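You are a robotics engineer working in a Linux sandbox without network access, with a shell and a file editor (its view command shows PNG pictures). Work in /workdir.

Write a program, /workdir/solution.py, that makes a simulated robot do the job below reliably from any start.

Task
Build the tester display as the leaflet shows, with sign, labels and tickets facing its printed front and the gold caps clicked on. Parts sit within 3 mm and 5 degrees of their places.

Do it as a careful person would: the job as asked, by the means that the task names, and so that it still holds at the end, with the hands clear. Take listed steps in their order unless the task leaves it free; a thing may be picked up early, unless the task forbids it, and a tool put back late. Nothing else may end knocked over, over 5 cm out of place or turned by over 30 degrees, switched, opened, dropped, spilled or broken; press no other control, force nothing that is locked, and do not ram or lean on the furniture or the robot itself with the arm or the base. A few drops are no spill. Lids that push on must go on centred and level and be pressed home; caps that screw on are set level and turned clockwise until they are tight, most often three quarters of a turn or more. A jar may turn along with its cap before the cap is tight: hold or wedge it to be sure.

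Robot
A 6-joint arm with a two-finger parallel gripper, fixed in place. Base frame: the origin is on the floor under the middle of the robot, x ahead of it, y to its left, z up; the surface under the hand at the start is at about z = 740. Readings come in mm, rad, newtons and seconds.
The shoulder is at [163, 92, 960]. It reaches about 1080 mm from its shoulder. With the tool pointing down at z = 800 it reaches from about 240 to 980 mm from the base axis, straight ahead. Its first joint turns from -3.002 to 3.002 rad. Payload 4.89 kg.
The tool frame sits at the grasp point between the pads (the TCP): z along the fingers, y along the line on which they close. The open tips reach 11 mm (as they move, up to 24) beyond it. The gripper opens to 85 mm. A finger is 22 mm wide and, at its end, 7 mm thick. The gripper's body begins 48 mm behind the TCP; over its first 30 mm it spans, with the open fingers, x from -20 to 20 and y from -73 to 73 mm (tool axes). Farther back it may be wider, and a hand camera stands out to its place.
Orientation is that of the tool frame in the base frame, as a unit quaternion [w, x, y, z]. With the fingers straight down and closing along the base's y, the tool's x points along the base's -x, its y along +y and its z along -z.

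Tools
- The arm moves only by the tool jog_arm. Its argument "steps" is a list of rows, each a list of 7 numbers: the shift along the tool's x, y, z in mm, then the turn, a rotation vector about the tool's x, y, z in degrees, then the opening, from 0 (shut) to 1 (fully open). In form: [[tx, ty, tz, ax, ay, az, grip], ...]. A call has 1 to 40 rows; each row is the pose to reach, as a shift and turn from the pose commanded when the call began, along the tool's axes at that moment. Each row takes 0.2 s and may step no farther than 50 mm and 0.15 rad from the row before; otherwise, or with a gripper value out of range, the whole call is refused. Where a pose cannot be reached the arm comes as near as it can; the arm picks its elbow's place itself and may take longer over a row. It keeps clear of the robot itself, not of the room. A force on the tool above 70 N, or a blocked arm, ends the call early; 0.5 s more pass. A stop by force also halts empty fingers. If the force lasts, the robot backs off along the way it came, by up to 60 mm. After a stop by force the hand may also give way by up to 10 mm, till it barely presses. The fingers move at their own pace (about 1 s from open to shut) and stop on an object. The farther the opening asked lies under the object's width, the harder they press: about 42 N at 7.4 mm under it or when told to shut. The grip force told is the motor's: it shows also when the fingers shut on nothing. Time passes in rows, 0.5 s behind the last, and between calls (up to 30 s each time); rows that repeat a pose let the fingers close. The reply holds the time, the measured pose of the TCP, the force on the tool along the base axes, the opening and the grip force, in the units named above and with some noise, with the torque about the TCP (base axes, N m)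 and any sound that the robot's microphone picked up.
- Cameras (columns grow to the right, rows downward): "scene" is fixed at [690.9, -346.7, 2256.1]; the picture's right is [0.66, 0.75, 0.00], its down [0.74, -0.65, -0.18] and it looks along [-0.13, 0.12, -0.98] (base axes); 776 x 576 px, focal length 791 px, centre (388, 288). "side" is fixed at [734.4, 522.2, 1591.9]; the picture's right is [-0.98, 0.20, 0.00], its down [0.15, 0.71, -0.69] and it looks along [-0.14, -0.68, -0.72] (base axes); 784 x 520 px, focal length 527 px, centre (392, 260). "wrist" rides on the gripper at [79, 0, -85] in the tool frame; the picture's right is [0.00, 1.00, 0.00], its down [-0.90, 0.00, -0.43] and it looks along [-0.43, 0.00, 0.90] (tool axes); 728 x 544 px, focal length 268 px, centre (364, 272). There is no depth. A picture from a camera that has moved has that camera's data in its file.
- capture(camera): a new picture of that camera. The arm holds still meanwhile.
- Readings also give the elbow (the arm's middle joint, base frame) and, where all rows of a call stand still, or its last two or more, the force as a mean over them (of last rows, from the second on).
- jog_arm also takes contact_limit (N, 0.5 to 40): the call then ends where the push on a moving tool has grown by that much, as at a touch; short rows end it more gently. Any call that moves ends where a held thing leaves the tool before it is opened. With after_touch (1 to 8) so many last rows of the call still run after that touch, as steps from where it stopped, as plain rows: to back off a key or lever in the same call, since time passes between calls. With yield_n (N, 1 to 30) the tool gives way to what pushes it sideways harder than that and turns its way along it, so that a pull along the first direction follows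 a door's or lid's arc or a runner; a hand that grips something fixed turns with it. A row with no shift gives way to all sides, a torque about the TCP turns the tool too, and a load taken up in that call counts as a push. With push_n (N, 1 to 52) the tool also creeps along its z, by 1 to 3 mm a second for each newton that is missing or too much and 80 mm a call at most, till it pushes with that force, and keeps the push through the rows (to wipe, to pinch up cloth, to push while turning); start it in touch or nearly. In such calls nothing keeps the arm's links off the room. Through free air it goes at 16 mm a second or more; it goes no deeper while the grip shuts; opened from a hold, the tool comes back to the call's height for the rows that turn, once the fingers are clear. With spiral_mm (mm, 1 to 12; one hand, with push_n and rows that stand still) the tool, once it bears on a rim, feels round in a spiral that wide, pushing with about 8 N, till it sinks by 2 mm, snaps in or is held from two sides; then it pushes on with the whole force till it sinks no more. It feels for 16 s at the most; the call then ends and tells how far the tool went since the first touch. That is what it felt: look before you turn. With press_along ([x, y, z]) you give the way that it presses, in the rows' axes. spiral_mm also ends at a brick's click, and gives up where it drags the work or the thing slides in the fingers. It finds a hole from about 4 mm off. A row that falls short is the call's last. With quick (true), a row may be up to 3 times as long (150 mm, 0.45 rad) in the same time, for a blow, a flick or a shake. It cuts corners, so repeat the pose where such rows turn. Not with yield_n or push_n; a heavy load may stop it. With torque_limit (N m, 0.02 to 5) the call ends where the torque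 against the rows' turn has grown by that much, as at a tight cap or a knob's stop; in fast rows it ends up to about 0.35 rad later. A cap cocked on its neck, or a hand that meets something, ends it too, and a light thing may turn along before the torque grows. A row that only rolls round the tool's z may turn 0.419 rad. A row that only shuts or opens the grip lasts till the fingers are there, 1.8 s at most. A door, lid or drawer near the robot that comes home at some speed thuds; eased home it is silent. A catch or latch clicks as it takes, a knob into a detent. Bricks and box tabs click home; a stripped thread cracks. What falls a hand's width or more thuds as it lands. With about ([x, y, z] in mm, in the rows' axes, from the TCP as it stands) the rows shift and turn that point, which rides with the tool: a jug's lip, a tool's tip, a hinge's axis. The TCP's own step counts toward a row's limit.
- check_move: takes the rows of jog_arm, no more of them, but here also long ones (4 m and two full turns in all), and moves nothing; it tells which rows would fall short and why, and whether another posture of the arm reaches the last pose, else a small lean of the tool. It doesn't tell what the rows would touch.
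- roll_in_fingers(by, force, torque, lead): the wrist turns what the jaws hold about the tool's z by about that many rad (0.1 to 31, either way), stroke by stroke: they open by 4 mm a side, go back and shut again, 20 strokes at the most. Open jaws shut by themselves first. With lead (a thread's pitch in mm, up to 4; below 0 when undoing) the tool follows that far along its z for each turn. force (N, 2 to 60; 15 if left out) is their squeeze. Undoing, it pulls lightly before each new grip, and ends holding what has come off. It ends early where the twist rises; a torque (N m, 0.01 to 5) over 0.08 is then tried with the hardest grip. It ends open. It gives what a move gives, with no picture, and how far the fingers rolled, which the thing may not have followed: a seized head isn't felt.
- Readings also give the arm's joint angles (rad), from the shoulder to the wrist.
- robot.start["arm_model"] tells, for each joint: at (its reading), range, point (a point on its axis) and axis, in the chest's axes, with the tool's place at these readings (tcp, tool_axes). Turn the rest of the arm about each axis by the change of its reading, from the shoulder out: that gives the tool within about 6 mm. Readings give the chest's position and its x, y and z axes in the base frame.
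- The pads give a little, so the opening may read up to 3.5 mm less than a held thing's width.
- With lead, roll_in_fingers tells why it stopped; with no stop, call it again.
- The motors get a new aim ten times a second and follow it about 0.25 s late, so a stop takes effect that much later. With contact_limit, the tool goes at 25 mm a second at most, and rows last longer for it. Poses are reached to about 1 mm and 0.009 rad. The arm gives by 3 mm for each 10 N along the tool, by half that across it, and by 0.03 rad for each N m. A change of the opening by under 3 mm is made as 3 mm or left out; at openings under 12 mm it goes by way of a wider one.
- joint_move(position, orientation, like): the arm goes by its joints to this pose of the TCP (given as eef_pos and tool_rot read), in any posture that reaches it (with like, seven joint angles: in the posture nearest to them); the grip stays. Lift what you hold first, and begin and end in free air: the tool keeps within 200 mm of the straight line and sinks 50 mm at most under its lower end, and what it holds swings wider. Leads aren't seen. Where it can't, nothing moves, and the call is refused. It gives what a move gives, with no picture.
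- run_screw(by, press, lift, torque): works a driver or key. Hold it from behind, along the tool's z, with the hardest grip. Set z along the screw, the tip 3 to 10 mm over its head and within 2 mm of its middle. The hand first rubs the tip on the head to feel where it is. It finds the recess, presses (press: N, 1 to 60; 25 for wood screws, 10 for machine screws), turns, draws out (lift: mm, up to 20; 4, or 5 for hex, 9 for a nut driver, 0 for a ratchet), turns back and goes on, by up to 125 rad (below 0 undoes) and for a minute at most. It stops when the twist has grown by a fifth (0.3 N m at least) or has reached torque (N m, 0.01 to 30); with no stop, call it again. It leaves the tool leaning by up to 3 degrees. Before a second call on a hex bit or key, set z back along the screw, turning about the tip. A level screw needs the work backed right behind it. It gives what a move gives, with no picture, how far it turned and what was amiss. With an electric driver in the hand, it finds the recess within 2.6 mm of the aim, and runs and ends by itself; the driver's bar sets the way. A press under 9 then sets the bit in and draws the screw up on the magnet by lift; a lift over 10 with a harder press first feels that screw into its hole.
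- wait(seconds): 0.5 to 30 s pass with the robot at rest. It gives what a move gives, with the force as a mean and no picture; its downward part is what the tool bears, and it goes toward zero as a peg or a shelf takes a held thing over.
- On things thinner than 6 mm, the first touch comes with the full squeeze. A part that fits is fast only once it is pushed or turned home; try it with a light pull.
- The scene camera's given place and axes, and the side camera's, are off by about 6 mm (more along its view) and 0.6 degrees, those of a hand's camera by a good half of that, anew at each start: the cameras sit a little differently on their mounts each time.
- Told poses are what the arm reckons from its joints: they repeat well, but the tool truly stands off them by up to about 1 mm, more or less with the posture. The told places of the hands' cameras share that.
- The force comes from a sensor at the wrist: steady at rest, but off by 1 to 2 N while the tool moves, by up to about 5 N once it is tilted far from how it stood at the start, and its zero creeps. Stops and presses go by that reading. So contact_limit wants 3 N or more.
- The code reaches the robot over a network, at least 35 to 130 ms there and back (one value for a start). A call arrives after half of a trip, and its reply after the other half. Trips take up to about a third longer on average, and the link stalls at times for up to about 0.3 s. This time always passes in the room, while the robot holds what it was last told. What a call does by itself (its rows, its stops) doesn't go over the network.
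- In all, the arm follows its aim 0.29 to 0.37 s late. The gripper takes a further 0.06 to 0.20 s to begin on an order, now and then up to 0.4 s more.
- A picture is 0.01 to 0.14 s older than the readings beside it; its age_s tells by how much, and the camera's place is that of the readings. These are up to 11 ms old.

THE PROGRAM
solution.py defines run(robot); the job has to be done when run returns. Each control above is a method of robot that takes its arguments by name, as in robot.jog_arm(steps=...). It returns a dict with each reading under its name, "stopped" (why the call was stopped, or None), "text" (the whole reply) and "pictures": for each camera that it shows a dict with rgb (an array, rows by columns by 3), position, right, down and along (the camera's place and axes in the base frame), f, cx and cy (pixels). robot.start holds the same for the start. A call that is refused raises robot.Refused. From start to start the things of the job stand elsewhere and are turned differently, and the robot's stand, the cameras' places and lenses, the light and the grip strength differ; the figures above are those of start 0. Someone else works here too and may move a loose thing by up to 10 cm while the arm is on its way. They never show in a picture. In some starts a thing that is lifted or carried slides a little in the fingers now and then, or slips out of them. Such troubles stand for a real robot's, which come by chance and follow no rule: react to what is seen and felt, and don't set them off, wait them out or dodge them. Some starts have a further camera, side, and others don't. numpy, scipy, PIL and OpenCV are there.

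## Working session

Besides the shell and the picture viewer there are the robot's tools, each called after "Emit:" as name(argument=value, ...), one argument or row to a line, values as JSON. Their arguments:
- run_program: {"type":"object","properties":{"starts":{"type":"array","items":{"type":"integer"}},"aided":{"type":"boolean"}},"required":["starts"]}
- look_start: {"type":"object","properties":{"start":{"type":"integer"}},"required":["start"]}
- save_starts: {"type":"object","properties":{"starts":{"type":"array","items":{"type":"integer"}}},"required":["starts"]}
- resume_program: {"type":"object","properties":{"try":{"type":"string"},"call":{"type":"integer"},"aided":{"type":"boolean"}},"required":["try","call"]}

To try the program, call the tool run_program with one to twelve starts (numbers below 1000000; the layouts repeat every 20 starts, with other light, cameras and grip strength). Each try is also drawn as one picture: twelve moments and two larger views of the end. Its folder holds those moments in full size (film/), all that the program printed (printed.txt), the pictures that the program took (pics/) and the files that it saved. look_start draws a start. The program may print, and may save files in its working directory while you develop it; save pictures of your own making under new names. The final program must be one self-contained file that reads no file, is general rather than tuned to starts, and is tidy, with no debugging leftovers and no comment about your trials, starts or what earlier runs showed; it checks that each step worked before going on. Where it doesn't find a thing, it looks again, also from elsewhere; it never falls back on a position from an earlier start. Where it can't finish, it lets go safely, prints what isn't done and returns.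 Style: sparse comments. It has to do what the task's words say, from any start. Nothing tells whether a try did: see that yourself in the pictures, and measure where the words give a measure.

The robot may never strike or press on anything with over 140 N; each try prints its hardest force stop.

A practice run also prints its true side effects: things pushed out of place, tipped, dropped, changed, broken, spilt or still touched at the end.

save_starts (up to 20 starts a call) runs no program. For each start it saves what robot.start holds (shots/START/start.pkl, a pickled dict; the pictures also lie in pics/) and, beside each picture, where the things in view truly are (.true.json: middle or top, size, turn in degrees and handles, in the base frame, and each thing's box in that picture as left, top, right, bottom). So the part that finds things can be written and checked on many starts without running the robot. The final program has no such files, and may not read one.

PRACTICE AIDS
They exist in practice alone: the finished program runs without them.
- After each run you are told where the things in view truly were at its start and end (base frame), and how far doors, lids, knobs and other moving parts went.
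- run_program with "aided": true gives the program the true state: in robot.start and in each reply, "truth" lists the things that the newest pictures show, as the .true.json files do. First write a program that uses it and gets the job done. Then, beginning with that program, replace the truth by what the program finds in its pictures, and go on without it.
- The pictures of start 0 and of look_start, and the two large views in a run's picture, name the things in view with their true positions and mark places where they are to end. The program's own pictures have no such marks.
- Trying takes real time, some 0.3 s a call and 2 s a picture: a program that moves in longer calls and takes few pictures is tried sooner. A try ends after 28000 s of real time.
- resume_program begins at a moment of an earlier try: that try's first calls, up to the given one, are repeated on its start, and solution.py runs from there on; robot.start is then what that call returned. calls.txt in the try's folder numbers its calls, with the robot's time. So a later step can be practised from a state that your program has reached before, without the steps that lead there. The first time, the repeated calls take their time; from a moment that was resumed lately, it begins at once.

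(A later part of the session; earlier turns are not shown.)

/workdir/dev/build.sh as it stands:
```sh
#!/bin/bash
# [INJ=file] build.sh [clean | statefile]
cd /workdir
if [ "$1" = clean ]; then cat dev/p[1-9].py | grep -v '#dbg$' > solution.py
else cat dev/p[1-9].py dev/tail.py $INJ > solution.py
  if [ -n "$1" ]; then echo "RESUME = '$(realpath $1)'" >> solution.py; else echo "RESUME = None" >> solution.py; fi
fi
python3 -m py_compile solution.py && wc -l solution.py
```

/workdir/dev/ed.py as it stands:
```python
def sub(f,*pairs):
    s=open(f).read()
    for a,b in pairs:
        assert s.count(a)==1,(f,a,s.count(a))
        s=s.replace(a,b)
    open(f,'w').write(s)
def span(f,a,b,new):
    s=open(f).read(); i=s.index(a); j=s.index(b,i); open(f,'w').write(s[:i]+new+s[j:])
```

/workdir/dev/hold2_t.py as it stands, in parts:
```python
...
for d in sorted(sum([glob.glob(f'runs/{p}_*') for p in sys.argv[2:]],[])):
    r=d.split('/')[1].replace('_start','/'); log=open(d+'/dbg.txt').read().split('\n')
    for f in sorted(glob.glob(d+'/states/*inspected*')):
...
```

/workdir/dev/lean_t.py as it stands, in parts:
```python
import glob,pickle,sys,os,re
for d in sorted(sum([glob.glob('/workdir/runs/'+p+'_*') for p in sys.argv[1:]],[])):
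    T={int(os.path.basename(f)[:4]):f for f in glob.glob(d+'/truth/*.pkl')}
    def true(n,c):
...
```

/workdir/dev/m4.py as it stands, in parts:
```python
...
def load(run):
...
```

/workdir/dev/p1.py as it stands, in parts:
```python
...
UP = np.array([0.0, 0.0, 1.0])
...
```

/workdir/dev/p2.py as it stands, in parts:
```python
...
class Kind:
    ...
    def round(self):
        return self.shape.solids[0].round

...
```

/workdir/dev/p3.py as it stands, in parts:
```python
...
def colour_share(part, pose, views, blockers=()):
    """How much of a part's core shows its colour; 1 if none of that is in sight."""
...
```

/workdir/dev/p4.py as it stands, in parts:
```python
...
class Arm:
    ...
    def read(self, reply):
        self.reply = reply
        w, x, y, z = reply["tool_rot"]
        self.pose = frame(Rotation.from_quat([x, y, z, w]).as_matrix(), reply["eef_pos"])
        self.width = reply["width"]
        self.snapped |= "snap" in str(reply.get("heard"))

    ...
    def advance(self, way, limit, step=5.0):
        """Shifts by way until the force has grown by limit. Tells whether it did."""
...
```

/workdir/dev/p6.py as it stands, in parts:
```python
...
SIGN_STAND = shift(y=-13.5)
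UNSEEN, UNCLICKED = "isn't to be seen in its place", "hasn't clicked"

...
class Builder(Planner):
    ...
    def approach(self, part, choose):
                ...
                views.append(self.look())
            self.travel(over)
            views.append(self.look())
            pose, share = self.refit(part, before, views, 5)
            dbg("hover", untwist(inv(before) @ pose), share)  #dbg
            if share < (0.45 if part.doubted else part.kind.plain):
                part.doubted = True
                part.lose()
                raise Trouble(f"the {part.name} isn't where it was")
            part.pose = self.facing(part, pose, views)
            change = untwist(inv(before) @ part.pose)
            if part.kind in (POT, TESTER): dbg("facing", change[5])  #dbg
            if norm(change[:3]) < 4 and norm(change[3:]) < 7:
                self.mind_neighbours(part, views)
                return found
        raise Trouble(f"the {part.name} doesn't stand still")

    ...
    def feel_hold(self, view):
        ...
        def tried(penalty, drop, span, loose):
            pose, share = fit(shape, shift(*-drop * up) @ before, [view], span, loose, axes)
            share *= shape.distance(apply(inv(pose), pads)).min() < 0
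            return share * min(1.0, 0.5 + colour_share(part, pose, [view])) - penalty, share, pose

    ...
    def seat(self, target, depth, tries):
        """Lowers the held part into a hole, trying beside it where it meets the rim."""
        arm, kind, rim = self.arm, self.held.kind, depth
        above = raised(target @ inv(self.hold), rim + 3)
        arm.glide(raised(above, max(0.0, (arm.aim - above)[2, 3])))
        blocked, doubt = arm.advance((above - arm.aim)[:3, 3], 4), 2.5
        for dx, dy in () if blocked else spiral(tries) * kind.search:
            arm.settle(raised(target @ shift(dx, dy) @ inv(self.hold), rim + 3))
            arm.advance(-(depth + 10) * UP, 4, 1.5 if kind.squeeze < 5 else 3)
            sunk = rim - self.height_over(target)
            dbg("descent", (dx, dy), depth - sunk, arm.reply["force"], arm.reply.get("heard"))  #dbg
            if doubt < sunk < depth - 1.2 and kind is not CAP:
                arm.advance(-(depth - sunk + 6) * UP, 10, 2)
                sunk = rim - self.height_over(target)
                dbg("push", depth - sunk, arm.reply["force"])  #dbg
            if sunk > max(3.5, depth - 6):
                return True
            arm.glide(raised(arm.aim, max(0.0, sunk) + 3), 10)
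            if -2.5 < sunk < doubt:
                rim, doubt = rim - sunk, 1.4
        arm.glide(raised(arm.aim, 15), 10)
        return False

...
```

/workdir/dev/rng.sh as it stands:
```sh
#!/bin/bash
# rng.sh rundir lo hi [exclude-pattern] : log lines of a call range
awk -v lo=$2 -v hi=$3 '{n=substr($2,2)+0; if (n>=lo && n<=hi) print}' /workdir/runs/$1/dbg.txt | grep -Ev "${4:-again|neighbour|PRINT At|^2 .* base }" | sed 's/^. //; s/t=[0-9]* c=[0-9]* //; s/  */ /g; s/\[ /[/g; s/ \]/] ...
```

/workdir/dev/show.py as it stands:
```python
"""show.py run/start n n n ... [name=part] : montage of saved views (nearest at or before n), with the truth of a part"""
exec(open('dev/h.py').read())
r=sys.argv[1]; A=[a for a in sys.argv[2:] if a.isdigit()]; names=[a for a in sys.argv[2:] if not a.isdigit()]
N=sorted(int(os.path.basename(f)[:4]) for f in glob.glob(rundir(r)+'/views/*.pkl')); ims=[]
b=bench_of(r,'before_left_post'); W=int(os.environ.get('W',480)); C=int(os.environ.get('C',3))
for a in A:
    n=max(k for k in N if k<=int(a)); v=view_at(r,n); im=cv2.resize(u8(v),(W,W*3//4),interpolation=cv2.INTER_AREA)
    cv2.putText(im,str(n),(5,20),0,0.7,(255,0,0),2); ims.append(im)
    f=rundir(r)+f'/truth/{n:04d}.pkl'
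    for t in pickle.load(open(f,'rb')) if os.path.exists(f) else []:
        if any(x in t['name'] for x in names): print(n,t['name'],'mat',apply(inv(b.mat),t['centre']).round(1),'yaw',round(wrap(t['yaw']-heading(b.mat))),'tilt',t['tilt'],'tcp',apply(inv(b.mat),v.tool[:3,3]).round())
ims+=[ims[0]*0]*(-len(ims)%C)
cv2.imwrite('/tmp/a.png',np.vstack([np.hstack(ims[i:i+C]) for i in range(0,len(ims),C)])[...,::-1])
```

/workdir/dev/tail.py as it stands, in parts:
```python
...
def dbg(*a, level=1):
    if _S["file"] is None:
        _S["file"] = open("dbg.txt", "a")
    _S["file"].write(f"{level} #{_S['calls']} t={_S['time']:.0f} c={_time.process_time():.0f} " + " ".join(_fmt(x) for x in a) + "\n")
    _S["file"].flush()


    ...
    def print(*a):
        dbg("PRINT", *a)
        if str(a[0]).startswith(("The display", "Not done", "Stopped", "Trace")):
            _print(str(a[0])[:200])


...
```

```bash
cd /workdir; export OMP_NUM_THREADS=1 OPENBLAS_NUM_THREADS=1; python3 - <<'E'
exec(open('/workdir/dev/ed.py').read())
sub('dev/p6.py',('share * min(1.0, 0.5 + colour_share(part, pose, [view])) - penalty','share * min(1.0, 0.8 + colour_share(part, pose, [view]) / 2) - penalty'),
('''            arm.advance(-(depth + 10) * UP, 4, 1.5 if kind.squeeze < 5 else 3)
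''','''            for length in (depth + 10, 25):
                if arm.advance(-length * UP, 4, 1.5 if kind.squeeze < 5 else 3):
                    break
'''))
E
N=50 W=150 dev/rng.sh 026_start242 138 196 "again|neighbour|travel|marks|^2 .* base |jog 1 |likely|  fit"; W=480 C=3 python3 dev/show.py 26/242 140 148 151
```

```text
#138 jog 7 {} [0.4 0.32 -0.1 -0.15 -0.21 -0.1] [-0.60 0.20 0.10] 37.10 0.00 None 
#139 hover [0.31 -0.27 -0.14 0 0 0.] 0.90
#143 jog 6 {'contact_limit': 6} [0.43 -0.62 -0.23 -0.15 -0.14 -0.08] [-0.40 -0.20 0.40] 37.10 0.00 None 
#145 gripped 24.80 [-0.50 0.10 0.50] [-0.1 0.07 -0.06 0.15 0.21 -0.1]
#146 jog 6 {} [0.09 -0.04 -0.05 0.19 0.26 -0.08] [-0.20 0.00 -0.50] 24.80 37.30 None 
#147 jog 27 {} [-1.06 -0.98 0.68 0.16 -0.1 0.26] [0.30 -0.10 0.50] 22.40 22.20 None 
#148 in hand [0.04 -0.08 0.06 0 0.02 0.] [0.10 0.06 0.04 0.04 0.05 -0.12 -0.11] 22.40
#148 TROUBLE the right cap isn't in the fingers as it should be
#148 PRINT At the right cap: the right cap isn't in the fingers as it should be.
#149 jog 4 {} [0.08 -0.79 0.51 0.12 -0.07 0.19] [0.30 -0.20 0.50] 22.40 22.20 None 
#149 plan right cap width 24.80 slants 0.21 0.21 yaw -80.00 goal None [-220. -100. 0 0 0 0.] 4.90
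#150 jog 27 {} [0.99 0.02 -0.21 0.16 -0.1 0.26] [-0.40 -0.20 0.60] 22.40 22.40 None 
#151 in hand [-0.01 -0.03 0.01 0 0. 0.] [0.06 -0.00 0.03 -0.02 -0.02 -0.12 -0.15] 22.40
#153 jog 12 {'contact_limit': 3} [1.02 0.03 0 0.12 -0.07 0.19] [-0.40 -0.20 1.10] 22.40 22.30 stopped in row 11: the force on the tool changed by as m
#153 set down -3.70
#155 jog 6 {} [1.08 -0.27 0.35 0.12 -0.07 0.19] [-0.10 -0.20 0.00] 37.10 0.00 None 
#157 jog 18 {} [-0.13 -1.32 0.15 -0.15 -0.06 0.2] [-0.60 -0.30 -0.30] 85.00 0.00 None 
#159 jog 8 {} [0.12 -0.24 0.45 -0.19 -0.17 0.2] [0.00 0.10 -0.10] 85.00 0.30 None 
#161 jog 8 {} [-0.84 0.2 0.55 -0.09 -0.21 0.2] [-0.10 -0.30 0.10] 85.00 0.10 None 
#163 jog 9 {} [-1.17 0.01 0.25 0.07 0.47 -0.31] [0.60 0.40 -0.30] 85.00 0.10 None 
#165 jog 6 {} [0.37 0.11 -0.02 -0.02 0 -0.19] [1.20 -0.30 1.40] 85.00 0.10 None 
#167 jog 10 {} [0.33 0.01 -0.33 0.06 0.09 -0.05] [0.30 -0.10 1.40] 85.00 0.10 None 
#169 jog 10 {} [0.43 -0.01 -0.49 -0.05 0.13 -0.03] [0.90 -0.40 1.40] 85.00 0.00 None 
#170 located right cap [-223.2 -100.22 0.58 0 0. -0.] 0.53
#170 blobs [[1.47 [-223. -100. 13.]] [0.62 [-288. 104. 28.]]]
#171 jog 21 {} [0. 0.37 -0.62 0 0.01 -0.03] [0.20 -1.30 -0.40] 85.00 0.00 None 
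#173 jog 20 {} [0.17 -0.06 -0.83 0.03 0.01 0.08] [1.00 0.00 1.80] 85.00 0.20 None 
#175 jog 9 {} [-0.09 0.47 0.01 -0.2 0.02 0.] [-1.00 0.00 -0.10] 85.00 0.20 None 
#177 jog 28 {} [-0.18 0.19 -0.05 0.29 -0.11 -0.11] [-0.30 0.10 1.30] 85.00 0.10 None 
#179 jog 18 {} [0.09 -0.15 -1.06 0.19 -0.05 -0.05] [-0.90 -0.50 -0.70] 85.00 0.20 None 
#180 searched right cap [-222.3 -102.52 11.55] 89.47 0.67
#181 plan right cap width 24.80 slants 44.47 45.00 yaw 0.00 goal None [-220. -100. 0 0 0 90.] 15.78
#181 plan right cap width 24.80 slants 0.00 0.00 yaw 80.00 goal 90 [101. 137. 217. 0 0 90.] 0.96
#183 jog 36 {} [0.72 0.34 0.57 0.05 0.29 -0.17] [1.60 -0.50 3.10] 39.20 0.10 None 
#184 hover [0.01 0.18 -1.1 0.88 0 0.01] 0.94
#189 jog 4 {'contact_limit': 6} [-0.96 0.31 0.34 0.02 -0.21 -0.13] [2.10 -0.60 3.30] 39.20 0.10 None 
#191 gripped 24.50 [1.60 -0.30 3.70] [-0.84 0.27 -0.37 0.05 -0.25 -0.14]
#192 jog 6 {} [-0.51 0.02 -0.05 0.03 -0.18 -0.1] [2.30 -0.20 2.70] 24.50 33.70 None 
#193 jog 25 {} [-0.28 0.24 -0.17 -0.15 0.25 -0.14] [-0.40 -1.20 -1.00] 24.50 33.70 None 
#194 in hand [0.22 0.5 2.63 0.03 -0.8 -0.06] [0.61 0.85 0.85 0.39 -0.10 -0.12 0.83 0.68] 24.50
#196 jog 12 {'contact_limit': 3} [-1.76 0.01 -1.79 0.14 -0.21 -0.14] [-0.40 -2.70 1.50] 24.50 33.70 stopped in row 11: the force on the tool changed b
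#196 set down 1.33
```

View /tmp/a.png

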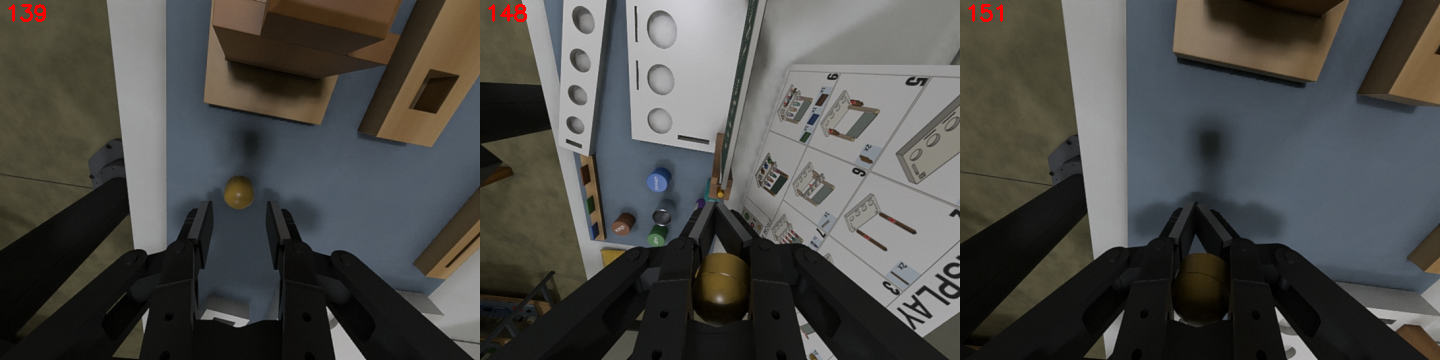

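```bash
cd /workdir; dev/build.sh
```

```text
2554 solution.py
```

Emit:
run_program(
  starts=[252,253,254,255,256,257,258,259,260,261,262,263],
  aided=true,
)

```text
start 252: the program ran to its end; ended at 973 s after 573 calls; force stops 0; side effects: none; picture: runs/028_start252/film.png
truly, at the start (base frame, mm): shelf support middle [786.0, 1.0, 796.0], turned -135.0 degrees; grooved post middle [853.0, -66.0, 862.0], turned -135.0 degrees; shelf support middle [744.0, -41.0, 796.0], turned -135.0 degrees; grooved post middle [811.0, -108.0, 862.0], turned -135.0 degrees; display shelf middle [481.0, -300.0, 758.0], turned -147.0 degrees; header sign middle [873.0, -219.0, 797.0], turned -135.0 degrees; pink tester middle [419.0, -663.0, 793.0], turned -127.0 degrees; teal tester middle [511.0, -571.0, 793.0], turned -147.0 degrees; orange tester middle [373.0, -709.0, 793.0], turned -120.0 degrees; purple tester middle [465.0, -617.0, 793.0], turned -141.0 degrees; green cream pot middle [349.0, -653.0, 767.0], turned -148.0 degrees; green name ticket middle [267.0, -469.0, 767.0], turned -135.0 degrees; blue cream pot middle [366.0, -448.0, 767.0], turned 127.0 degrees; blue name ticket middle [214.0, -522.0, 767.0], turned -135.0 degrees; brown cream pot middle [312.0, -499.0, 767.0], turned -45.0 degrees; brown name ticket middle [320.0, -416.0, 767.0], turned -135.0 degrees
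truly, at the end (base frame, mm): shelf support middle [715.0, -320.0, 800.0], turned -135.0 degrees; grooved post middle [744.0, -362.0, 866.0], turned -135.0 degrees; shelf support middle [549.0, -487.0, 800.0], turned -135.0 degrees; grooved post middle [591.0, -514.0, 866.0], turned 45.0 degrees; display shelf middle [632.0, -404.0, 832.0], turned -135.0 degrees; header sign middle [667.0, -438.0, 951.0], turned -135.0 degrees; pink tester middle [690.0, -347.0, 873.0], turned -133.0 degrees; teal tester middle [650.0, -384.0, 873.0], turned -136.0 degrees; orange tester middle [613.0, -423.0, 873.0], turned -135.0 degrees; purple tester middle [575.0, -461.0, 873.0], turned -135.0 degrees; green cream pot middle [656.0, -291.0, 785.0], turned -136.0 degrees; green name ticket middle [630.0, -265.0, 781.0], turned -134.0 degrees; blue cream pot middle [611.0, -337.0, 785.0], turned -135.0 degrees; blue name ticket middle [585.0, -310.0, 781.0], turned -134.0 degrees; brown cream pot middle [565.0, -382.0, 785.0], turned -134.0 degrees; brown name ticket middle [539.0, -356.0, 781.0], turned -134.0 degrees
The display is built.

start 253: the program ran to its end; ended at 1003 s after 580 calls; force stops 0; side effects: none; picture: runs/028_start253/film.png
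truly, at the start (base frame, mm): shelf support middle [786.0, 72.0, 796.0], turned -135.0 degrees; grooved post middle [853.0, 5.0, 862.0], turned -135.0 degrees; shelf support middle [744.0, 30.0, 796.0], turned -135.0 degrees; grooved post middle [811.0, -38.0, 862.0], turned -135.0 degrees; display shelf middle [513.0, -168.0, 758.0], turned -156.0 degrees; header sign middle [873.0, -149.0, 797.0], turned -135.0 degrees; pink tester middle [414.0, -604.0, 793.0], turned 82.0 degrees; teal tester middle [510.0, -501.0, 793.0], turned -147.0 degrees; orange tester middle [373.0, -639.0, 793.0], turned -120.0 degrees; purple tester middle [464.0, -547.0, 793.0], turned -141.0 degrees; green cream pot middle [354.0, -401.0, 767.0], turned 142.0 degrees; green name ticket middle [266.0, -398.0, 767.0], turned -135.0 degrees; blue cream pot middle [464.0, -651.0, 762.0], turned 15.0 degrees; blue name ticket middle [213.0, -451.0, 767.0], turned -135.0 degrees; brown cream pot middle [311.0, -474.0, 767.0], turned -129.0 degrees; brown name ticket middle [320.0, -345.0, 767.0], turned -135.0 degrees
truly, at the end (base frame, mm): shelf support middle [716.0, -249.0, 800.0], turned -135.0 degrees; grooved post middle [591.0, -444.0, 866.0], turned 45.0 degrees; shelf support middle [549.0, -415.0, 800.0], turned -135.0 degrees; grooved post middle [744.0, -292.0, 866.0], turned -135.0 degrees; display shelf middle [632.0, -332.0, 832.0], turned -135.0 degrees; header sign middle [667.0, -368.0, 951.0], turned -135.0 degrees; pink tester middle [689.0, -275.0, 873.0], turned -132.0 degrees; teal tester middle [651.0, -313.0, 873.0], turned -134.0 degrees; orange tester middle [613.0, -351.0, 873.0], turned -136.0 degrees; purple tester middle [574.0, -389.0, 873.0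], turned -136.0 degrees; green cream pot middle [657.0, -221.0, 785.0], turned -135.0 degrees; green name ticket middle [630.0, -195.0, 781.0], turned -134.0 degrees; blue cream pot middle [610.0, -266.0, 785.0], turned -134.0 degrees; blue name ticket middle [585.0, -240.0, 781.0], turned -134.0 degrees; brown cream pot middle [566.0, -311.0, 785.0], turned -135.0 degrees; brown name ticket middle [540.0, -285.0, 781.0], turned -134.0 degrees
The display is built.

start 254: the program ran to its end; ended at 1586 s after 791 calls; force stops 0; side effects: none; picture: runs/028_start254/film.png
truly, at the start (base frame, mm): shelf support middle [892.0, 107.0, 796.0], turned -135.0 degrees; grooved post middle [960.0, 40.0, 862.0], turned -135.0 degrees; shelf support middle [850.0, 65.0, 796.0], turned -135.0 degrees; grooved post middle [917.0, -2.0, 862.0], turned -135.0 degrees; display shelf middle [602.0, -161.0, 758.0], turned -134.0 degrees; header sign middle [979.0, -114.0, 797.0], turned -135.0 degrees; pink tester middle [508.0, -561.0, 793.0], turned 125.0 degrees; teal tester middle [616.0, -465.0, 793.0], turned -147.0 degrees; orange tester middle [479.0, -603.0, 793.0], turned -120.0 degrees; purple tester middle [571.0, -511.0, 793.0], turned -141.0 degrees; green cream pot middle [371.0, -418.0, 767.0], turned 135.0 degrees; green name ticket middle [373.0, -363.0, 767.0], turned -135.0 degrees; blue cream pot middle [542.0, -405.0, 767.0], turned -131.0 degrees; blue name ticket middle [320.0, -416.0, 767.0], turned -135.0 degrees; brown cream pot middle [507.0, -470.0, 767.0], turned 44.0 degrees; brown name ticket middle [426.0, -310.0, 767.0], turned -135.0 degrees
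truly, at the end (base frame, mm): shelf support middle [822.0, -213.0, 800.0], turned 45.0 degrees; grooved post middle [850.0, -256.0, 866.0], turned -135.0 degrees; shelf support middle [655.0, -380.0, 800.0], turned -135.0 degrees; grooved post middle [697.0, -409.0, 866.0], turned 45.0 degrees; display shelf middle [738.0, -297.0, 832.0], turned -135.0 degrees; header sign middle [774.0, -332.0, 951.0], turned -135.0 degrees; pink tester middle [795.0, -240.0, 873.0], turned -135.0 degrees; teal tester middle [757.0, -278.0, 873.0], turned -134.0 degrees; orange tester middle [718.0, -317.0, 873.0], turned -135.0 degrees; purple tester middle [681.0, -355.0, 873.0], turned -136.0 degrees; green cream pot middle [763.0, -185.0, 785.0], turned -135.0 degrees; green name ticket middle [736.0, -159.0, 781.0], turned -134.0 degrees; blue cream pot middle [717.0, -231.0, 785.0], turned -135.0 degrees; blue name ticket middle [691.0, -204.0, 781.0], turned -134.0 degrees; brown cream pot middle [671.0, -275.0, 785.0], turned -134.0 degrees; brown name ticket middle [646.0, -250.0, 781.0], turned -134.0 degrees
The display is built.

start 255: the program ran to its end; ended at 862 s after 493 calls; force stops 0; side effects: none; picture: runs/028_start255/film.png
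truly, at the start (base frame, mm): shelf support middle [786.0, 72.0, 796.0], turned -135.0 degrees; grooved post middle [853.0, 5.0, 862.0], turned -135.0 degrees; shelf support middle [744.0, 30.0, 796.0], turned -135.0 degrees; grooved post middle [811.0, -37.0, 862.0], turned -135.0 degrees; display shelf middle [496.0, -197.0, 758.0], turned -134.0 degrees; header sign middle [873.0, -149.0, 797.0], turned -135.0 degrees; pink tester middle [419.0, -593.0, 793.0], turned -127.0 degrees; teal tester middle [519.0, -511.0, 793.0], turned 146.0 degrees; orange tester middle [375.0, -658.0, 793.0], turned -170.0 degrees; purple tester middle [465.0, -547.0, 793.0], turned -141.0 degrees; green cream pot middle [279.0, -450.0, 767.0], turned 29.0 degrees; green name ticket middle [267.0, -398.0, 767.0], turned -135.0 degrees; blue cream pot middle [473.0, -640.0, 762.0], turned -43.0 degrees; blue name ticket middle [214.0, -451.0, 767.0], turned -135.0 degrees; brown cream pot middle [406.0, -513.0, 767.0], turned 176.0 degrees; brown name ticket middle [320.0, -345.0, 767.0], turned -135.0 degrees
truly, at the end (base frame, mm): shelf support middle [716.0, -249.0, 800.0], turned -135.0 degrees; grooved post middle [743.0, -292.0, 866.0], turned -135.0 degrees; shelf support middle [549.0, -416.0, 800.0], turned -135.0 degrees; grooved post middle [592.0, -444.0, 866.0], turned 45.0 degrees; display shelf middle [633.0, -333.0, 832.0], turned -135.0 degrees; header sign middle [667.0, -367.0, 951.0], turned -135.0 degrees; pink tester middle [690.0, -275.0, 873.0], turned -135.0 degrees; teal tester middle [652.0, -314.0, 873.0], turned -135.0 degrees; orange tester middle [614.0, -353.0, 873.0], turned -136.0 degrees; purple tester middle [576.0, -390.0, 873.0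], turned -136.0 degrees; green cream pot middle [656.0, -221.0, 785.0], turned -136.0 degrees; green name ticket middle [630.0, -194.0, 781.0], turned -134.0 degrees; blue cream pot middle [611.0, -266.0, 785.0], turned -135.0 degrees; blue name ticket middle [585.0, -239.0, 781.0], turned -134.0 degrees; brown cream pot middle [566.0, -311.0, 785.0], turned -135.0 degrees; brown name ticket middle [540.0, -285.0, 781.0], turned -134.0 degrees
The display is built.

start 256: the program ran to its end; ended at 962 s after 532 calls; force stops 0; side effects: none; picture: runs/028_start256/film.png
truly, at the start (base frame, mm): shelf support middle [822.0, 178.0, 796.0], turned -135.0 degrees; grooved post middle [889.0, 111.0, 862.0], turned -135.0 degrees; shelf support middle [779.0, 136.0, 796.0], turned -135.0 degrees; grooved post middle [846.0, 68.0, 862.0], turned -135.0 degrees; display shelf middle [532.0, -91.0, 758.0], turned -134.0 degrees; header sign middle [908.0, -43.0, 797.0], turned -135.0 degrees; pink tester middle [442.0, -480.0, 793.0], turned 21.0 degrees; teal tester middle [546.0, -395.0, 793.0], turned -147.0 degrees; orange tester middle [408.0, -533.0, 793.0], turned -120.0 degrees; purple tester middle [500.0, -441.0, 793.0], turned -141.0 degrees; green cream pot middle [362.0, -444.0, 767.0], turned -128.0 degrees; green name ticket middle [302.0, -292.0, 767.0], turned -135.0 degrees; blue cream pot middle [450.0, -589.0, 762.0], turned -132.0 degrees; blue name ticket middle [249.0, -345.0, 767.0], turned -135.0 degrees; brown cream pot middle [456.0, -367.0, 767.0], turned 64.0 degrees; brown name ticket middle [355.0, -239.0, 767.0], turned -135.0 degrees
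truly, at the end (base frame, mm): shelf support middle [751.0, -143.0, 800.0], turned -135.0 degrees; grooved post middle [779.0, -186.0, 866.0], turned -135.0 degrees; shelf support middle [584.0, -310.0, 800.0], turned -135.0 degrees; grooved post middle [627.0, -337.0, 866.0], turned 45.0 degrees; display shelf middle [668.0, -227.0, 832.0], turned -135.0 degrees; header sign middle [703.0, -261.0, 951.0], turned -135.0 degrees; pink tester middle [725.0, -169.0, 873.0], turned -136.0 degrees; teal tester middle [687.0, -208.0, 873.0], turned -135.0 degrees; orange tester middle [650.0, -246.0, 873.0], turned -136.0 degrees; purple tester middle [611.0, -284.0, 873.0], turned -136.0 degrees; green cream pot middle [691.0, -115.0, 785.0], turned -134.0 degrees; green name ticket middle [665.0, -89.0, 781.0], turned -134.0 degrees; blue cream pot middle [646.0, -159.0, 785.0], turned -134.0 degrees; blue name ticket middle [620.0, -134.0, 781.0], turned -134.0 degrees; brown cream pot middle [600.0, -205.0, 785.0], turned -135.0 degrees; brown name ticket middle [575.0, -179.0, 781.0], turned -134.0 degrees
The display is built.

start 257: the program ran to its end; ended at 842 s after 485 calls; force stops 0; side effects: none; picture: runs/028_start257/film.png
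truly, at the start (base frame, mm): shelf support middle [822.0, 107.0, 796.0], turned -135.0 degrees; grooved post middle [889.0, 40.0, 862.0], turned -135.0 degrees; shelf support middle [779.0, 65.0, 796.0], turned -135.0 degrees; grooved post middle [846.0, -2.0, 862.0], turned -135.0 degrees; display shelf middle [532.0, -161.0, 758.0], turned -134.0 degrees; header sign middle [908.0, -113.0, 797.0], turned -135.0 degrees; pink tester middle [463.0, -572.0, 793.0], turned -109.0 degrees; teal tester middle [546.0, -465.0, 793.0], turned -147.0 degrees; orange tester middle [408.0, -603.0, 793.0], turned -120.0 degrees; purple tester middle [500.0, -511.0, 793.0], turned -141.0 degrees; green cream pot middle [338.0, -478.0, 767.0], turned 5.0 degrees; green name ticket middle [302.0, -363.0, 767.0], turned -135.0 degrees; blue cream pot middle [464.0, -386.0, 767.0], turned -57.0 degrees; blue name ticket middle [249.0, -416.0, 767.0], turned -135.0 degrees; brown cream pot middle [428.0, -489.0, 767.0], turned -15.0 degrees; brown name ticket middle [355.0, -310.0, 767.0], turned -135.0 degrees
truly, at the end (base frame, mm): shelf support middle [751.0, -213.0, 800.0], turned -135.0 degrees; grooved post middle [779.0, -257.0, 866.0], turned -134.0 degrees; shelf support middle [584.0, -381.0, 800.0], turned -135.0 degrees; grooved post middle [627.0, -408.0, 866.0], turned 45.0 degrees; display shelf middle [668.0, -297.0, 832.0], turned -135.0 degrees; header sign middle [703.0, -332.0, 951.0], turned -135.0 degrees; pink tester middle [725.0, -240.0, 873.0], turned -133.0 degrees; teal tester middle [687.0, -278.0, 873.0], turned -136.0 degrees; orange tester middle [650.0, -316.0, 873.0], turned -135.0 degrees; purple tester middle [611.0, -355.0, 873.0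], turned -134.0 degrees; green cream pot middle [692.0, -185.0, 785.0], turned -135.0 degrees; green name ticket middle [665.0, -159.0, 781.0], turned -134.0 degrees; blue cream pot middle [647.0, -230.0, 785.0], turned -135.0 degrees; blue name ticket middle [620.0, -204.0, 781.0], turned -134.0 degrees; brown cream pot middle [602.0, -276.0, 785.0], turned -135.0 degrees; brown name ticket middle [575.0, -249.0, 781.0], turned -134.0 degrees
The display is built.

start 258: the program ran to its end; ended at 878 s after 549 calls; force stops 0; side effects: none; picture: runs/028_start258/film.png
truly, at the start (base frame, mm): shelf support middle [892.0, -34.0, 796.0], turned -135.0 degrees; grooved post middle [960.0, -101.0, 862.0], turned -135.0 degrees; shelf support middle [850.0, -76.0, 796.0], turned -135.0 degrees; grooved post middle [917.0, -144.0, 862.0], turned -135.0 degrees; display shelf middle [602.0, -303.0, 758.0], turned -133.0 degrees; header sign middle [979.0, -255.0, 797.0], turned -135.0 degrees; pink tester middle [525.0, -699.0, 793.0], turned -127.0 degrees; teal tester middle [617.0, -607.0, 793.0], turned -147.0 degrees; orange tester middle [479.0, -745.0, 793.0], turned -120.0 degrees; purple tester middle [571.0, -653.0, 793.0], turned -141.0 degrees; green cream pot middle [349.0, -587.0, 767.0], turned -65.0 degrees; green name ticket middle [373.0, -504.0, 767.0], turned -135.0 degrees; blue cream pot middle [565.0, -559.0, 767.0], turned -17.0 degrees; blue name ticket middle [320.0, -557.0, 767.0], turned -135.0 degrees; brown cream pot middle [457.0, -672.0, 767.0], turned -114.0 degrees; brown name ticket middle [426.0, -451.0, 767.0], turned -135.0 degrees
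truly, at the end (base frame, mm): shelf support middle [822.0, -355.0, 800.0], turned -135.0 degrees; grooved post middle [698.0, -550.0, 866.0], turned 45.0 degrees; shelf support middle [655.0, -522.0, 800.0], turned -135.0 degrees; grooved post middle [850.0, -398.0, 866.0], turned -135.0 degrees; display shelf middle [739.0, -439.0, 832.0], turned -135.0 degrees; header sign middle [774.0, -474.0, 951.0], turned -135.0 degrees; pink tester middle [795.0, -382.0, 873.0], turned -135.0 degrees; teal tester middle [758.0, -420.0, 873.0], turned -134.0 degrees; orange tester middle [720.0, -458.0, 873.0], turned -134.0 degrees; purple tester middle [681.0, -496.0, 873.0], turned -135.0 degrees; green cream pot middle [762.0, -326.0, 785.0], turned -135.0 degrees; green name ticket middle [736.0, -300.0, 781.0], turned -134.0 degrees; blue cream pot middle [716.0, -371.0, 785.0], turned -136.0 degrees; blue name ticket middle [691.0, -346.0, 781.0], turned -134.0 degrees; brown cream pot middle [672.0, -417.0, 785.0], turned -135.0 degrees; brown name ticket middle [646.0, -391.0, 781.0], turned -134.0 degrees
The display is built.

start 259: the program ran to its end; ended at 952 s after 562 calls; force stops 0; side effects: none; picture: runs/028_start259/film.png
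truly, at the start (base frame, mm): shelf support middle [857.0, 143.0, 796.0], turned -135.0 degrees; grooved post middle [924.0, 75.0, 862.0], turned -135.0 degrees; shelf support middle [815.0, 100.0, 796.0], turned -135.0 degrees; grooved post middle [882.0, 33.0, 862.0], turned -135.0 degrees; display shelf middle [554.0, -168.0, 758.0], turned 44.0 degrees; header sign middle [943.0, -78.0, 797.0], turned -135.0 degrees; pink tester middle [504.0, -520.0, 793.0], turned 98.0 degrees; teal tester middle [581.0, -430.0, 793.0], turned -147.0 degrees; orange tester middle [448.0, -554.0, 793.0], turned 173.0 degrees; purple tester middle [535.0, -476.0, 793.0], turned -141.0 degrees; green cream pot middle [462.0, -428.0, 767.0], turned -142.0 degrees; green name ticket middle [337.0, -327.0, 767.0], turned -135.0 degrees; blue cream pot middle [367.0, -520.0, 767.0], turned 37.0 degrees; blue name ticket middle [284.0, -380.0, 767.0], turned -135.0 degrees; brown cream pot middle [394.0, -344.0, 767.0], turned 52.0 degrees; brown name ticket middle [390.0, -274.0, 767.0], turned -135.0 degrees
truly, at the end (base frame, mm): shelf support middle [786.0, -178.0, 800.0], turned -135.0 degrees; grooved post middle [662.0, -373.0, 866.0], turned 44.0 degrees; shelf support middle [619.0, -345.0, 800.0], turned -135.0 degrees; grooved post middle [814.0, -221.0, 866.0], turned -135.0 degrees; display shelf middle [703.0, -261.0, 832.0], turned 45.0 degrees; header sign middle [738.0, -297.0, 951.0], turned -135.0 degrees; pink tester middle [761.0, -204.0, 873.0], turned -135.0 degrees; teal tester middle [723.0, -242.0, 873.0], turned -136.0 degrees; orange tester middle [684.0, -281.0, 873.0], turned -134.0 degrees; purple tester middle [646.0, -319.0, 873.0], turned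 -136.0 degrees; green cream pot middle [728.0, -150.0, 785.0], turned -135.0 degrees; green name ticket middle [701.0, -124.0, 781.0], turned -134.0 degrees; blue cream pot middle [683.0, -196.0, 785.0], turned -135.0 degrees; blue name ticket middle [656.0, -169.0, 781.0], turned -134.0 degrees; brown cream pot middle [636.0, -240.0, 785.0], turned -134.0 degrees; brown name ticket middle [610.0, -215.0, 781.0], turned -134.0 degrees
The display is built.

start 260: the program ran to its end; ended at 946 s after 542 calls; force stops 0; side effects: none; picture: runs/028_start260/film.png
truly, at the start (base frame, mm): shelf support middle [786.0, 143.0, 796.0], turned -135.0 degrees; grooved post middle [853.0, 76.0, 862.0], turned -135.0 degrees; shelf support middle [744.0, 100.0, 796.0], turned -135.0 degrees; grooved post middle [811.0, 33.0, 862.0], turned -135.0 degrees; display shelf middle [491.0, -184.0, 758.0], turned -134.0 degrees; header sign middle [873.0, -78.0, 797.0], turned -135.0 degrees; pink tester middle [419.0, -522.0, 793.0], turned -127.0 degrees; teal tester middle [511.0, -430.0, 793.0], turned -147.0 degrees; orange tester middle [373.0, -568.0, 793.0], turned -120.0 degrees; purple tester middle [465.0, -476.0, 793.0], turned -141.0 degrees; green cream pot middle [299.0, -414.0, 767.0], turned 32.0 degrees; green name ticket middle [267.0, -327.0, 767.0], turned -135.0 degrees; blue cream pot middle [444.0, -594.0, 762.0], turned 81.0 degrees; blue name ticket middle [214.0, -380.0, 767.0], turned -135.0 degrees; brown cream pot middle [359.0, -474.0, 767.0], turned 76.0 degrees; brown name ticket middle [320.0, -274.0, 767.0], turned -135.0 degrees
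truly, at the end (base frame, mm): shelf support middle [715.0, -178.0, 800.0], turned -135.0 degrees; grooved post middle [592.0, -373.0, 866.0], turned 46.0 degrees; shelf support middle [548.0, -345.0, 800.0], turned -135.0 degrees; grooved post middle [744.0, -221.0, 866.0], turned -135.0 degrees; display shelf middle [632.0, -262.0, 832.0], turned -135.0 degrees; header sign middle [668.0, -297.0, 951.0], turned -135.0 degrees; pink tester middle [689.0, -205.0, 873.0], turned -134.0 degrees; teal tester middle [651.0, -243.0, 873.0], turned -135.0 degrees; orange tester middle [613.0, -281.0, 873.0], turned -134.0 degrees; purple tester middle [575.0, -319.0, 873.0], turned -136.0 degrees; green cream pot middle [656.0, -150.0, 785.0], turned -135.0 degrees; green name ticket middle [630.0, -124.0, 781.0], turned -134.0 degrees; blue cream pot middle [611.0, -195.0, 785.0], turned -135.0 degrees; blue name ticket middle [585.0, -169.0, 781.0], turned -134.0 degrees; brown cream pot middle [565.0, -240.0, 785.0], turned -135.0 degrees; brown name ticket middle [540.0, -214.0, 781.0], turned -134.0 degrees
The display is built.

start 261: the program ran to its end; ended at 905 s after 536 calls; force stops 0; side effects: none; picture: runs/028_start261/film.png
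truly, at the start (base frame, mm): shelf support middle [822.0, 107.0, 796.0], turned -135.0 degrees; grooved post middle [889.0, 40.0, 862.0], turned -135.0 degrees; shelf support middle [779.0, 65.0, 796.0], turned -135.0 degrees; grooved post middle [846.0, -2.0, 862.0], turned -135.0 degrees; display shelf middle [532.0, -161.0, 758.0], turned -134.0 degrees; header sign middle [908.0, -113.0, 797.0], turned -135.0 degrees; pink tester middle [454.0, -557.0, 793.0], turned -127.0 degrees; teal tester middle [527.0, -466.0, 793.0], turned -61.0 degrees; orange tester middle [408.0, -603.0, 793.0], turned -120.0 degrees; purple tester middle [500.0, -511.0, 793.0], turned -141.0 degrees; green cream pot middle [389.0, -499.0, 767.0], turned -149.0 degrees; green name ticket middle [302.0, -363.0, 767.0], turned -135.0 degrees; blue cream pot middle [551.0, -555.0, 763.0], turned 62.0 degrees; blue name ticket middle [249.0, -416.0, 767.0], turned -135.0 degrees; brown cream pot middle [447.0, -420.0, 767.0], turned -64.0 degrees; brown name ticket middle [355.0, -310.0, 767.0], turned -135.0 degrees
truly, at the end (base frame, mm): shelf support middle [751.0, -214.0, 800.0], turned -135.0 degrees; grooved post middle [779.0, -256.0, 866.0], turned -135.0 degrees; shelf support middle [584.0, -381.0, 800.0], turned -135.0 degrees; grooved post middle [627.0, -409.0, 866.0], turned 45.0 degrees; display shelf middle [667.0, -297.0, 832.0], turned -135.0 degrees; header sign middle [703.0, -332.0, 951.0], turned -135.0 degrees; pink tester middle [725.0, -241.0, 873.0], turned -134.0 degrees; teal tester middle [686.0, -278.0, 873.0], turned -136.0 degrees; orange tester middle [648.0, -317.0, 873.0], turned -134.0 degrees; purple tester middle [610.0, -355.0, 873.0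], turned -135.0 degrees; green cream pot middle [691.0, -186.0, 785.0], turned -135.0 degrees; green name ticket middle [665.0, -160.0, 781.0], turned -134.0 degrees; blue cream pot middle [645.0, -231.0, 785.0], turned -136.0 degrees; blue name ticket middle [620.0, -205.0, 781.0], turned -134.0 degrees; brown cream pot middle [601.0, -276.0, 785.0], turned -134.0 degrees; brown name ticket middle [575.0, -250.0, 781.0], turned -134.0 degrees
The display is built.

start 262: the program ran to its end; ended at 1212 s after 671 calls; force stops 0; side effects: none; picture: runs/028_start262/film.png
truly, at the start (base frame, mm): shelf support middle [786.0, 72.0, 796.0], turned -135.0 degrees; grooved post middle [853.0, 5.0, 862.0], turned -135.0 degrees; shelf support middle [744.0, 30.0, 796.0], turned -135.0 degrees; grooved post middle [811.0, -38.0, 862.0], turned -135.0 degrees; display shelf middle [455.0, -230.0, 758.0], turned 31.0 degrees; header sign middle [873.0, -149.0, 797.0], turned -135.0 degrees; pink tester middle [428.0, -610.0, 793.0], turned -83.0 degrees; teal tester middle [519.0, -518.0, 793.0], turned -37.0 degrees; orange tester middle [373.0, -639.0, 793.0], turned -120.0 degrees; purple tester middle [464.0, -547.0, 793.0], turned -141.0 degrees; green cream pot middle [327.0, -550.0, 767.0], turned -128.0 degrees; green name ticket middle [266.0, -398.0, 767.0], turned -135.0 degrees; blue cream pot middle [436.0, -441.0, 767.0], turned -131.0 degrees; blue name ticket middle [213.0, -451.0, 767.0], turned -135.0 degrees; brown cream pot middle [284.0, -478.0, 767.0], turned 180.0 degrees; brown name ticket middle [320.0, -345.0, 767.0], turned -135.0 degrees
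truly, at the end (base frame, mm): shelf support middle [715.0, -249.0, 800.0], turned -135.0 degrees; grooved post middle [591.0, -444.0, 866.0], turned 44.0 degrees; shelf support middle [549.0, -416.0, 800.0], turned -135.0 degrees; grooved post middle [743.0, -292.0, 866.0], turned -135.0 degrees; display shelf middle [632.0, -333.0, 832.0], turned 45.0 degrees; header sign middle [668.0, -368.0, 951.0], turned -135.0 degrees; pink tester middle [689.0, -276.0, 873.0], turned -133.0 degrees; teal tester middle [651.0, -314.0, 873.0], turned -135.0 degrees; orange tester middle [613.0, -352.0, 873.0], turned -136.0 degrees; purple tester middle [575.0, -390.0, 873.0], turned -136.0 degrees; green cream pot middle [655.0, -221.0, 785.0], turned -136.0 degrees; green name ticket middle [630.0, -194.0, 781.0], turned -134.0 degrees; blue cream pot middle [611.0, -267.0, 785.0], turned -136.0 degrees; blue name ticket middle [585.0, -240.0, 781.0], turned -134.0 degrees; brown cream pot middle [565.0, -311.0, 785.0], turned -135.0 degrees; brown name ticket middle [540.0, -285.0, 781.0], turned -134.0 degrees
The display is built.

start 263: the program ran to its end; ended at 940 s after 554 calls; force stops 0; side effects: none; picture: runs/028_start263/film.png
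truly, at the start (base frame, mm): shelf support middle [786.0, 72.0, 796.0], turned -135.0 degrees; grooved post middle [853.0, 5.0, 862.0], turned -135.0 degrees; shelf support middle [744.0, 30.0, 796.0], turned -135.0 degrees; grooved post middle [811.0, -37.0, 862.0], turned -135.0 degrees; display shelf middle [518.0, -218.0, 758.0], turned -137.0 degrees; header sign middle [873.0, -149.0, 797.0], turned -135.0 degrees; pink tester middle [419.0, -593.0, 793.0], turned -127.0 degrees; teal tester middle [522.0, -515.0, 793.0], turned 70.0 degrees; orange tester middle [373.0, -639.0, 793.0], turned -120.0 degrees; purple tester middle [465.0, -547.0, 793.0], turned -141.0 degrees; green cream pot middle [327.0, -550.0, 767.0], turned -128.0 degrees; green name ticket middle [267.0, -398.0, 767.0], turned -135.0 degrees; blue cream pot middle [370.0, -366.0, 767.0], turned 128.0 degrees; blue name ticket middle [214.0, -451.0, 767.0], turned -135.0 degrees; brown cream pot middle [408.0, -513.0, 767.0], turned 145.0 degrees; brown name ticket middle [320.0, -345.0, 767.0], turned -135.0 degrees
truly, at the end (base frame, mm): shelf support middle [715.0, -249.0, 800.0], turned -135.0 degrees; grooved post middle [743.0, -291.0, 866.0], turned -135.0 degrees; shelf support middle [549.0, -416.0, 800.0], turned -135.0 degrees; grooved post middle [592.0, -444.0, 866.0], turned 45.0 degrees; display shelf middle [632.0, -333.0, 832.0], turned -135.0 degrees; header sign middle [667.0, -368.0, 951.0], turned -135.0 degrees; pink tester middle [690.0, -276.0, 873.0], turned -134.0 degrees; teal tester middle [651.0, -314.0, 873.0], turned -136.0 degrees; orange tester middle [613.0, -352.0, 873.0], turned -134.0 degrees; purple tester middle [575.0, -389.0, 873.0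], turned -135.0 degrees; green cream pot middle [656.0, -221.0, 785.0], turned -136.0 degrees; green name ticket middle [630.0, -195.0, 781.0], turned -134.0 degrees; blue cream pot middle [611.0, -266.0, 785.0], turned -136.0 degrees; blue name ticket middle [585.0, -240.0, 781.0], turned -134.0 degrees; brown cream pot middle [566.0, -310.0, 785.0], turned -136.0 degrees; brown name ticket middle [540.0, -285.0, 781.0], turned -134.0 degrees
The display is built.
```

```bash
cd /workdir; cat > dev/ends.py <<'E'
"""ends.py RUN.. : worst true tilt / yaw error at the end (aided runs), and the troubles printed"""
import glob,pickle,sys,os,re
for d in sorted(sum([glob.glob('/workdir/runs/'+p+'_*') for p in sys.argv[1:]],[])):
    last={}
    for f in sorted(glob.glob(d+'/truth/*.pkl'))[-6:]:
        for t in pickle.load(open(f,'rb')): last[t['name'],t['centre'][0]>0 and round(t['centre'][1]/60) if 'post' in t['name'] or 'support' in t['name'] else 0]=t
    tl=max(last.values(),key=lambda t:t['tilt'],default=None)
    P=[re.sub(r'^. (#\d+) t=\d+ c=\d+ PRINT ',r'\1 ',l.strip()) for l in open(d+'/dbg.txt') if ' PRINT ' in l and 'is built' not in l]
    P=[re.sub(r'a move stopped \(stopped in row \d+: the held thing left.*','SLIP',p).replace('At the ','').replace("isn't where it was",'moved').replace("hasn't clicked",'noclick').replace('The ','').replace('the ','') for p in P]
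    print(d[-3:],'tilt',tl and (tl['tilt'],tl['name']),'|',' '.join(P)[:330])
E
python3 dev/ends.py 028
```

```text
252 tilt (0, 'shelf support') | #154 right cap noclick. #347 blue pot: green ticket moved. #367 blue pot: blue ticket moved. #409 brown pot: brown pot moved.
253 tilt (1, 'header sign') | #392 blue pot doesn't face front.
254 tilt (0, 'shelf support') | #172 left support: SLIP #304 pink tester: SLIP #509 green pot: green pot moved. #538 green pot: green ticket moved. #558 green pot: blue ticket moved. #649 steel cup: SLIP
255 tilt (0, 'shelf support') | #146 right cap noclick.
256 tilt (0, 'shelf support') | #151 right cap noclick. #398 steel cup: SLIP
257 tilt (0, 'shelf support') | 
258 tilt (0, 'shelf support') | #178 right cap noclick.
259 tilt (1, 'header sign') | #136 left cap noclick.
260 tilt (1, 'header sign') | 
261 tilt (0, 'shelf support') | 
262 tilt (0, 'shelf support') | #122 left cap: SLIP #185 left cap: SLIP #280 right cap noclick. #389 teal tester: teal tester moved.
263 tilt (0, 'shelf support') | #364 brown pot: brown pot moved. #393 brown pot: green ticket moved.
```

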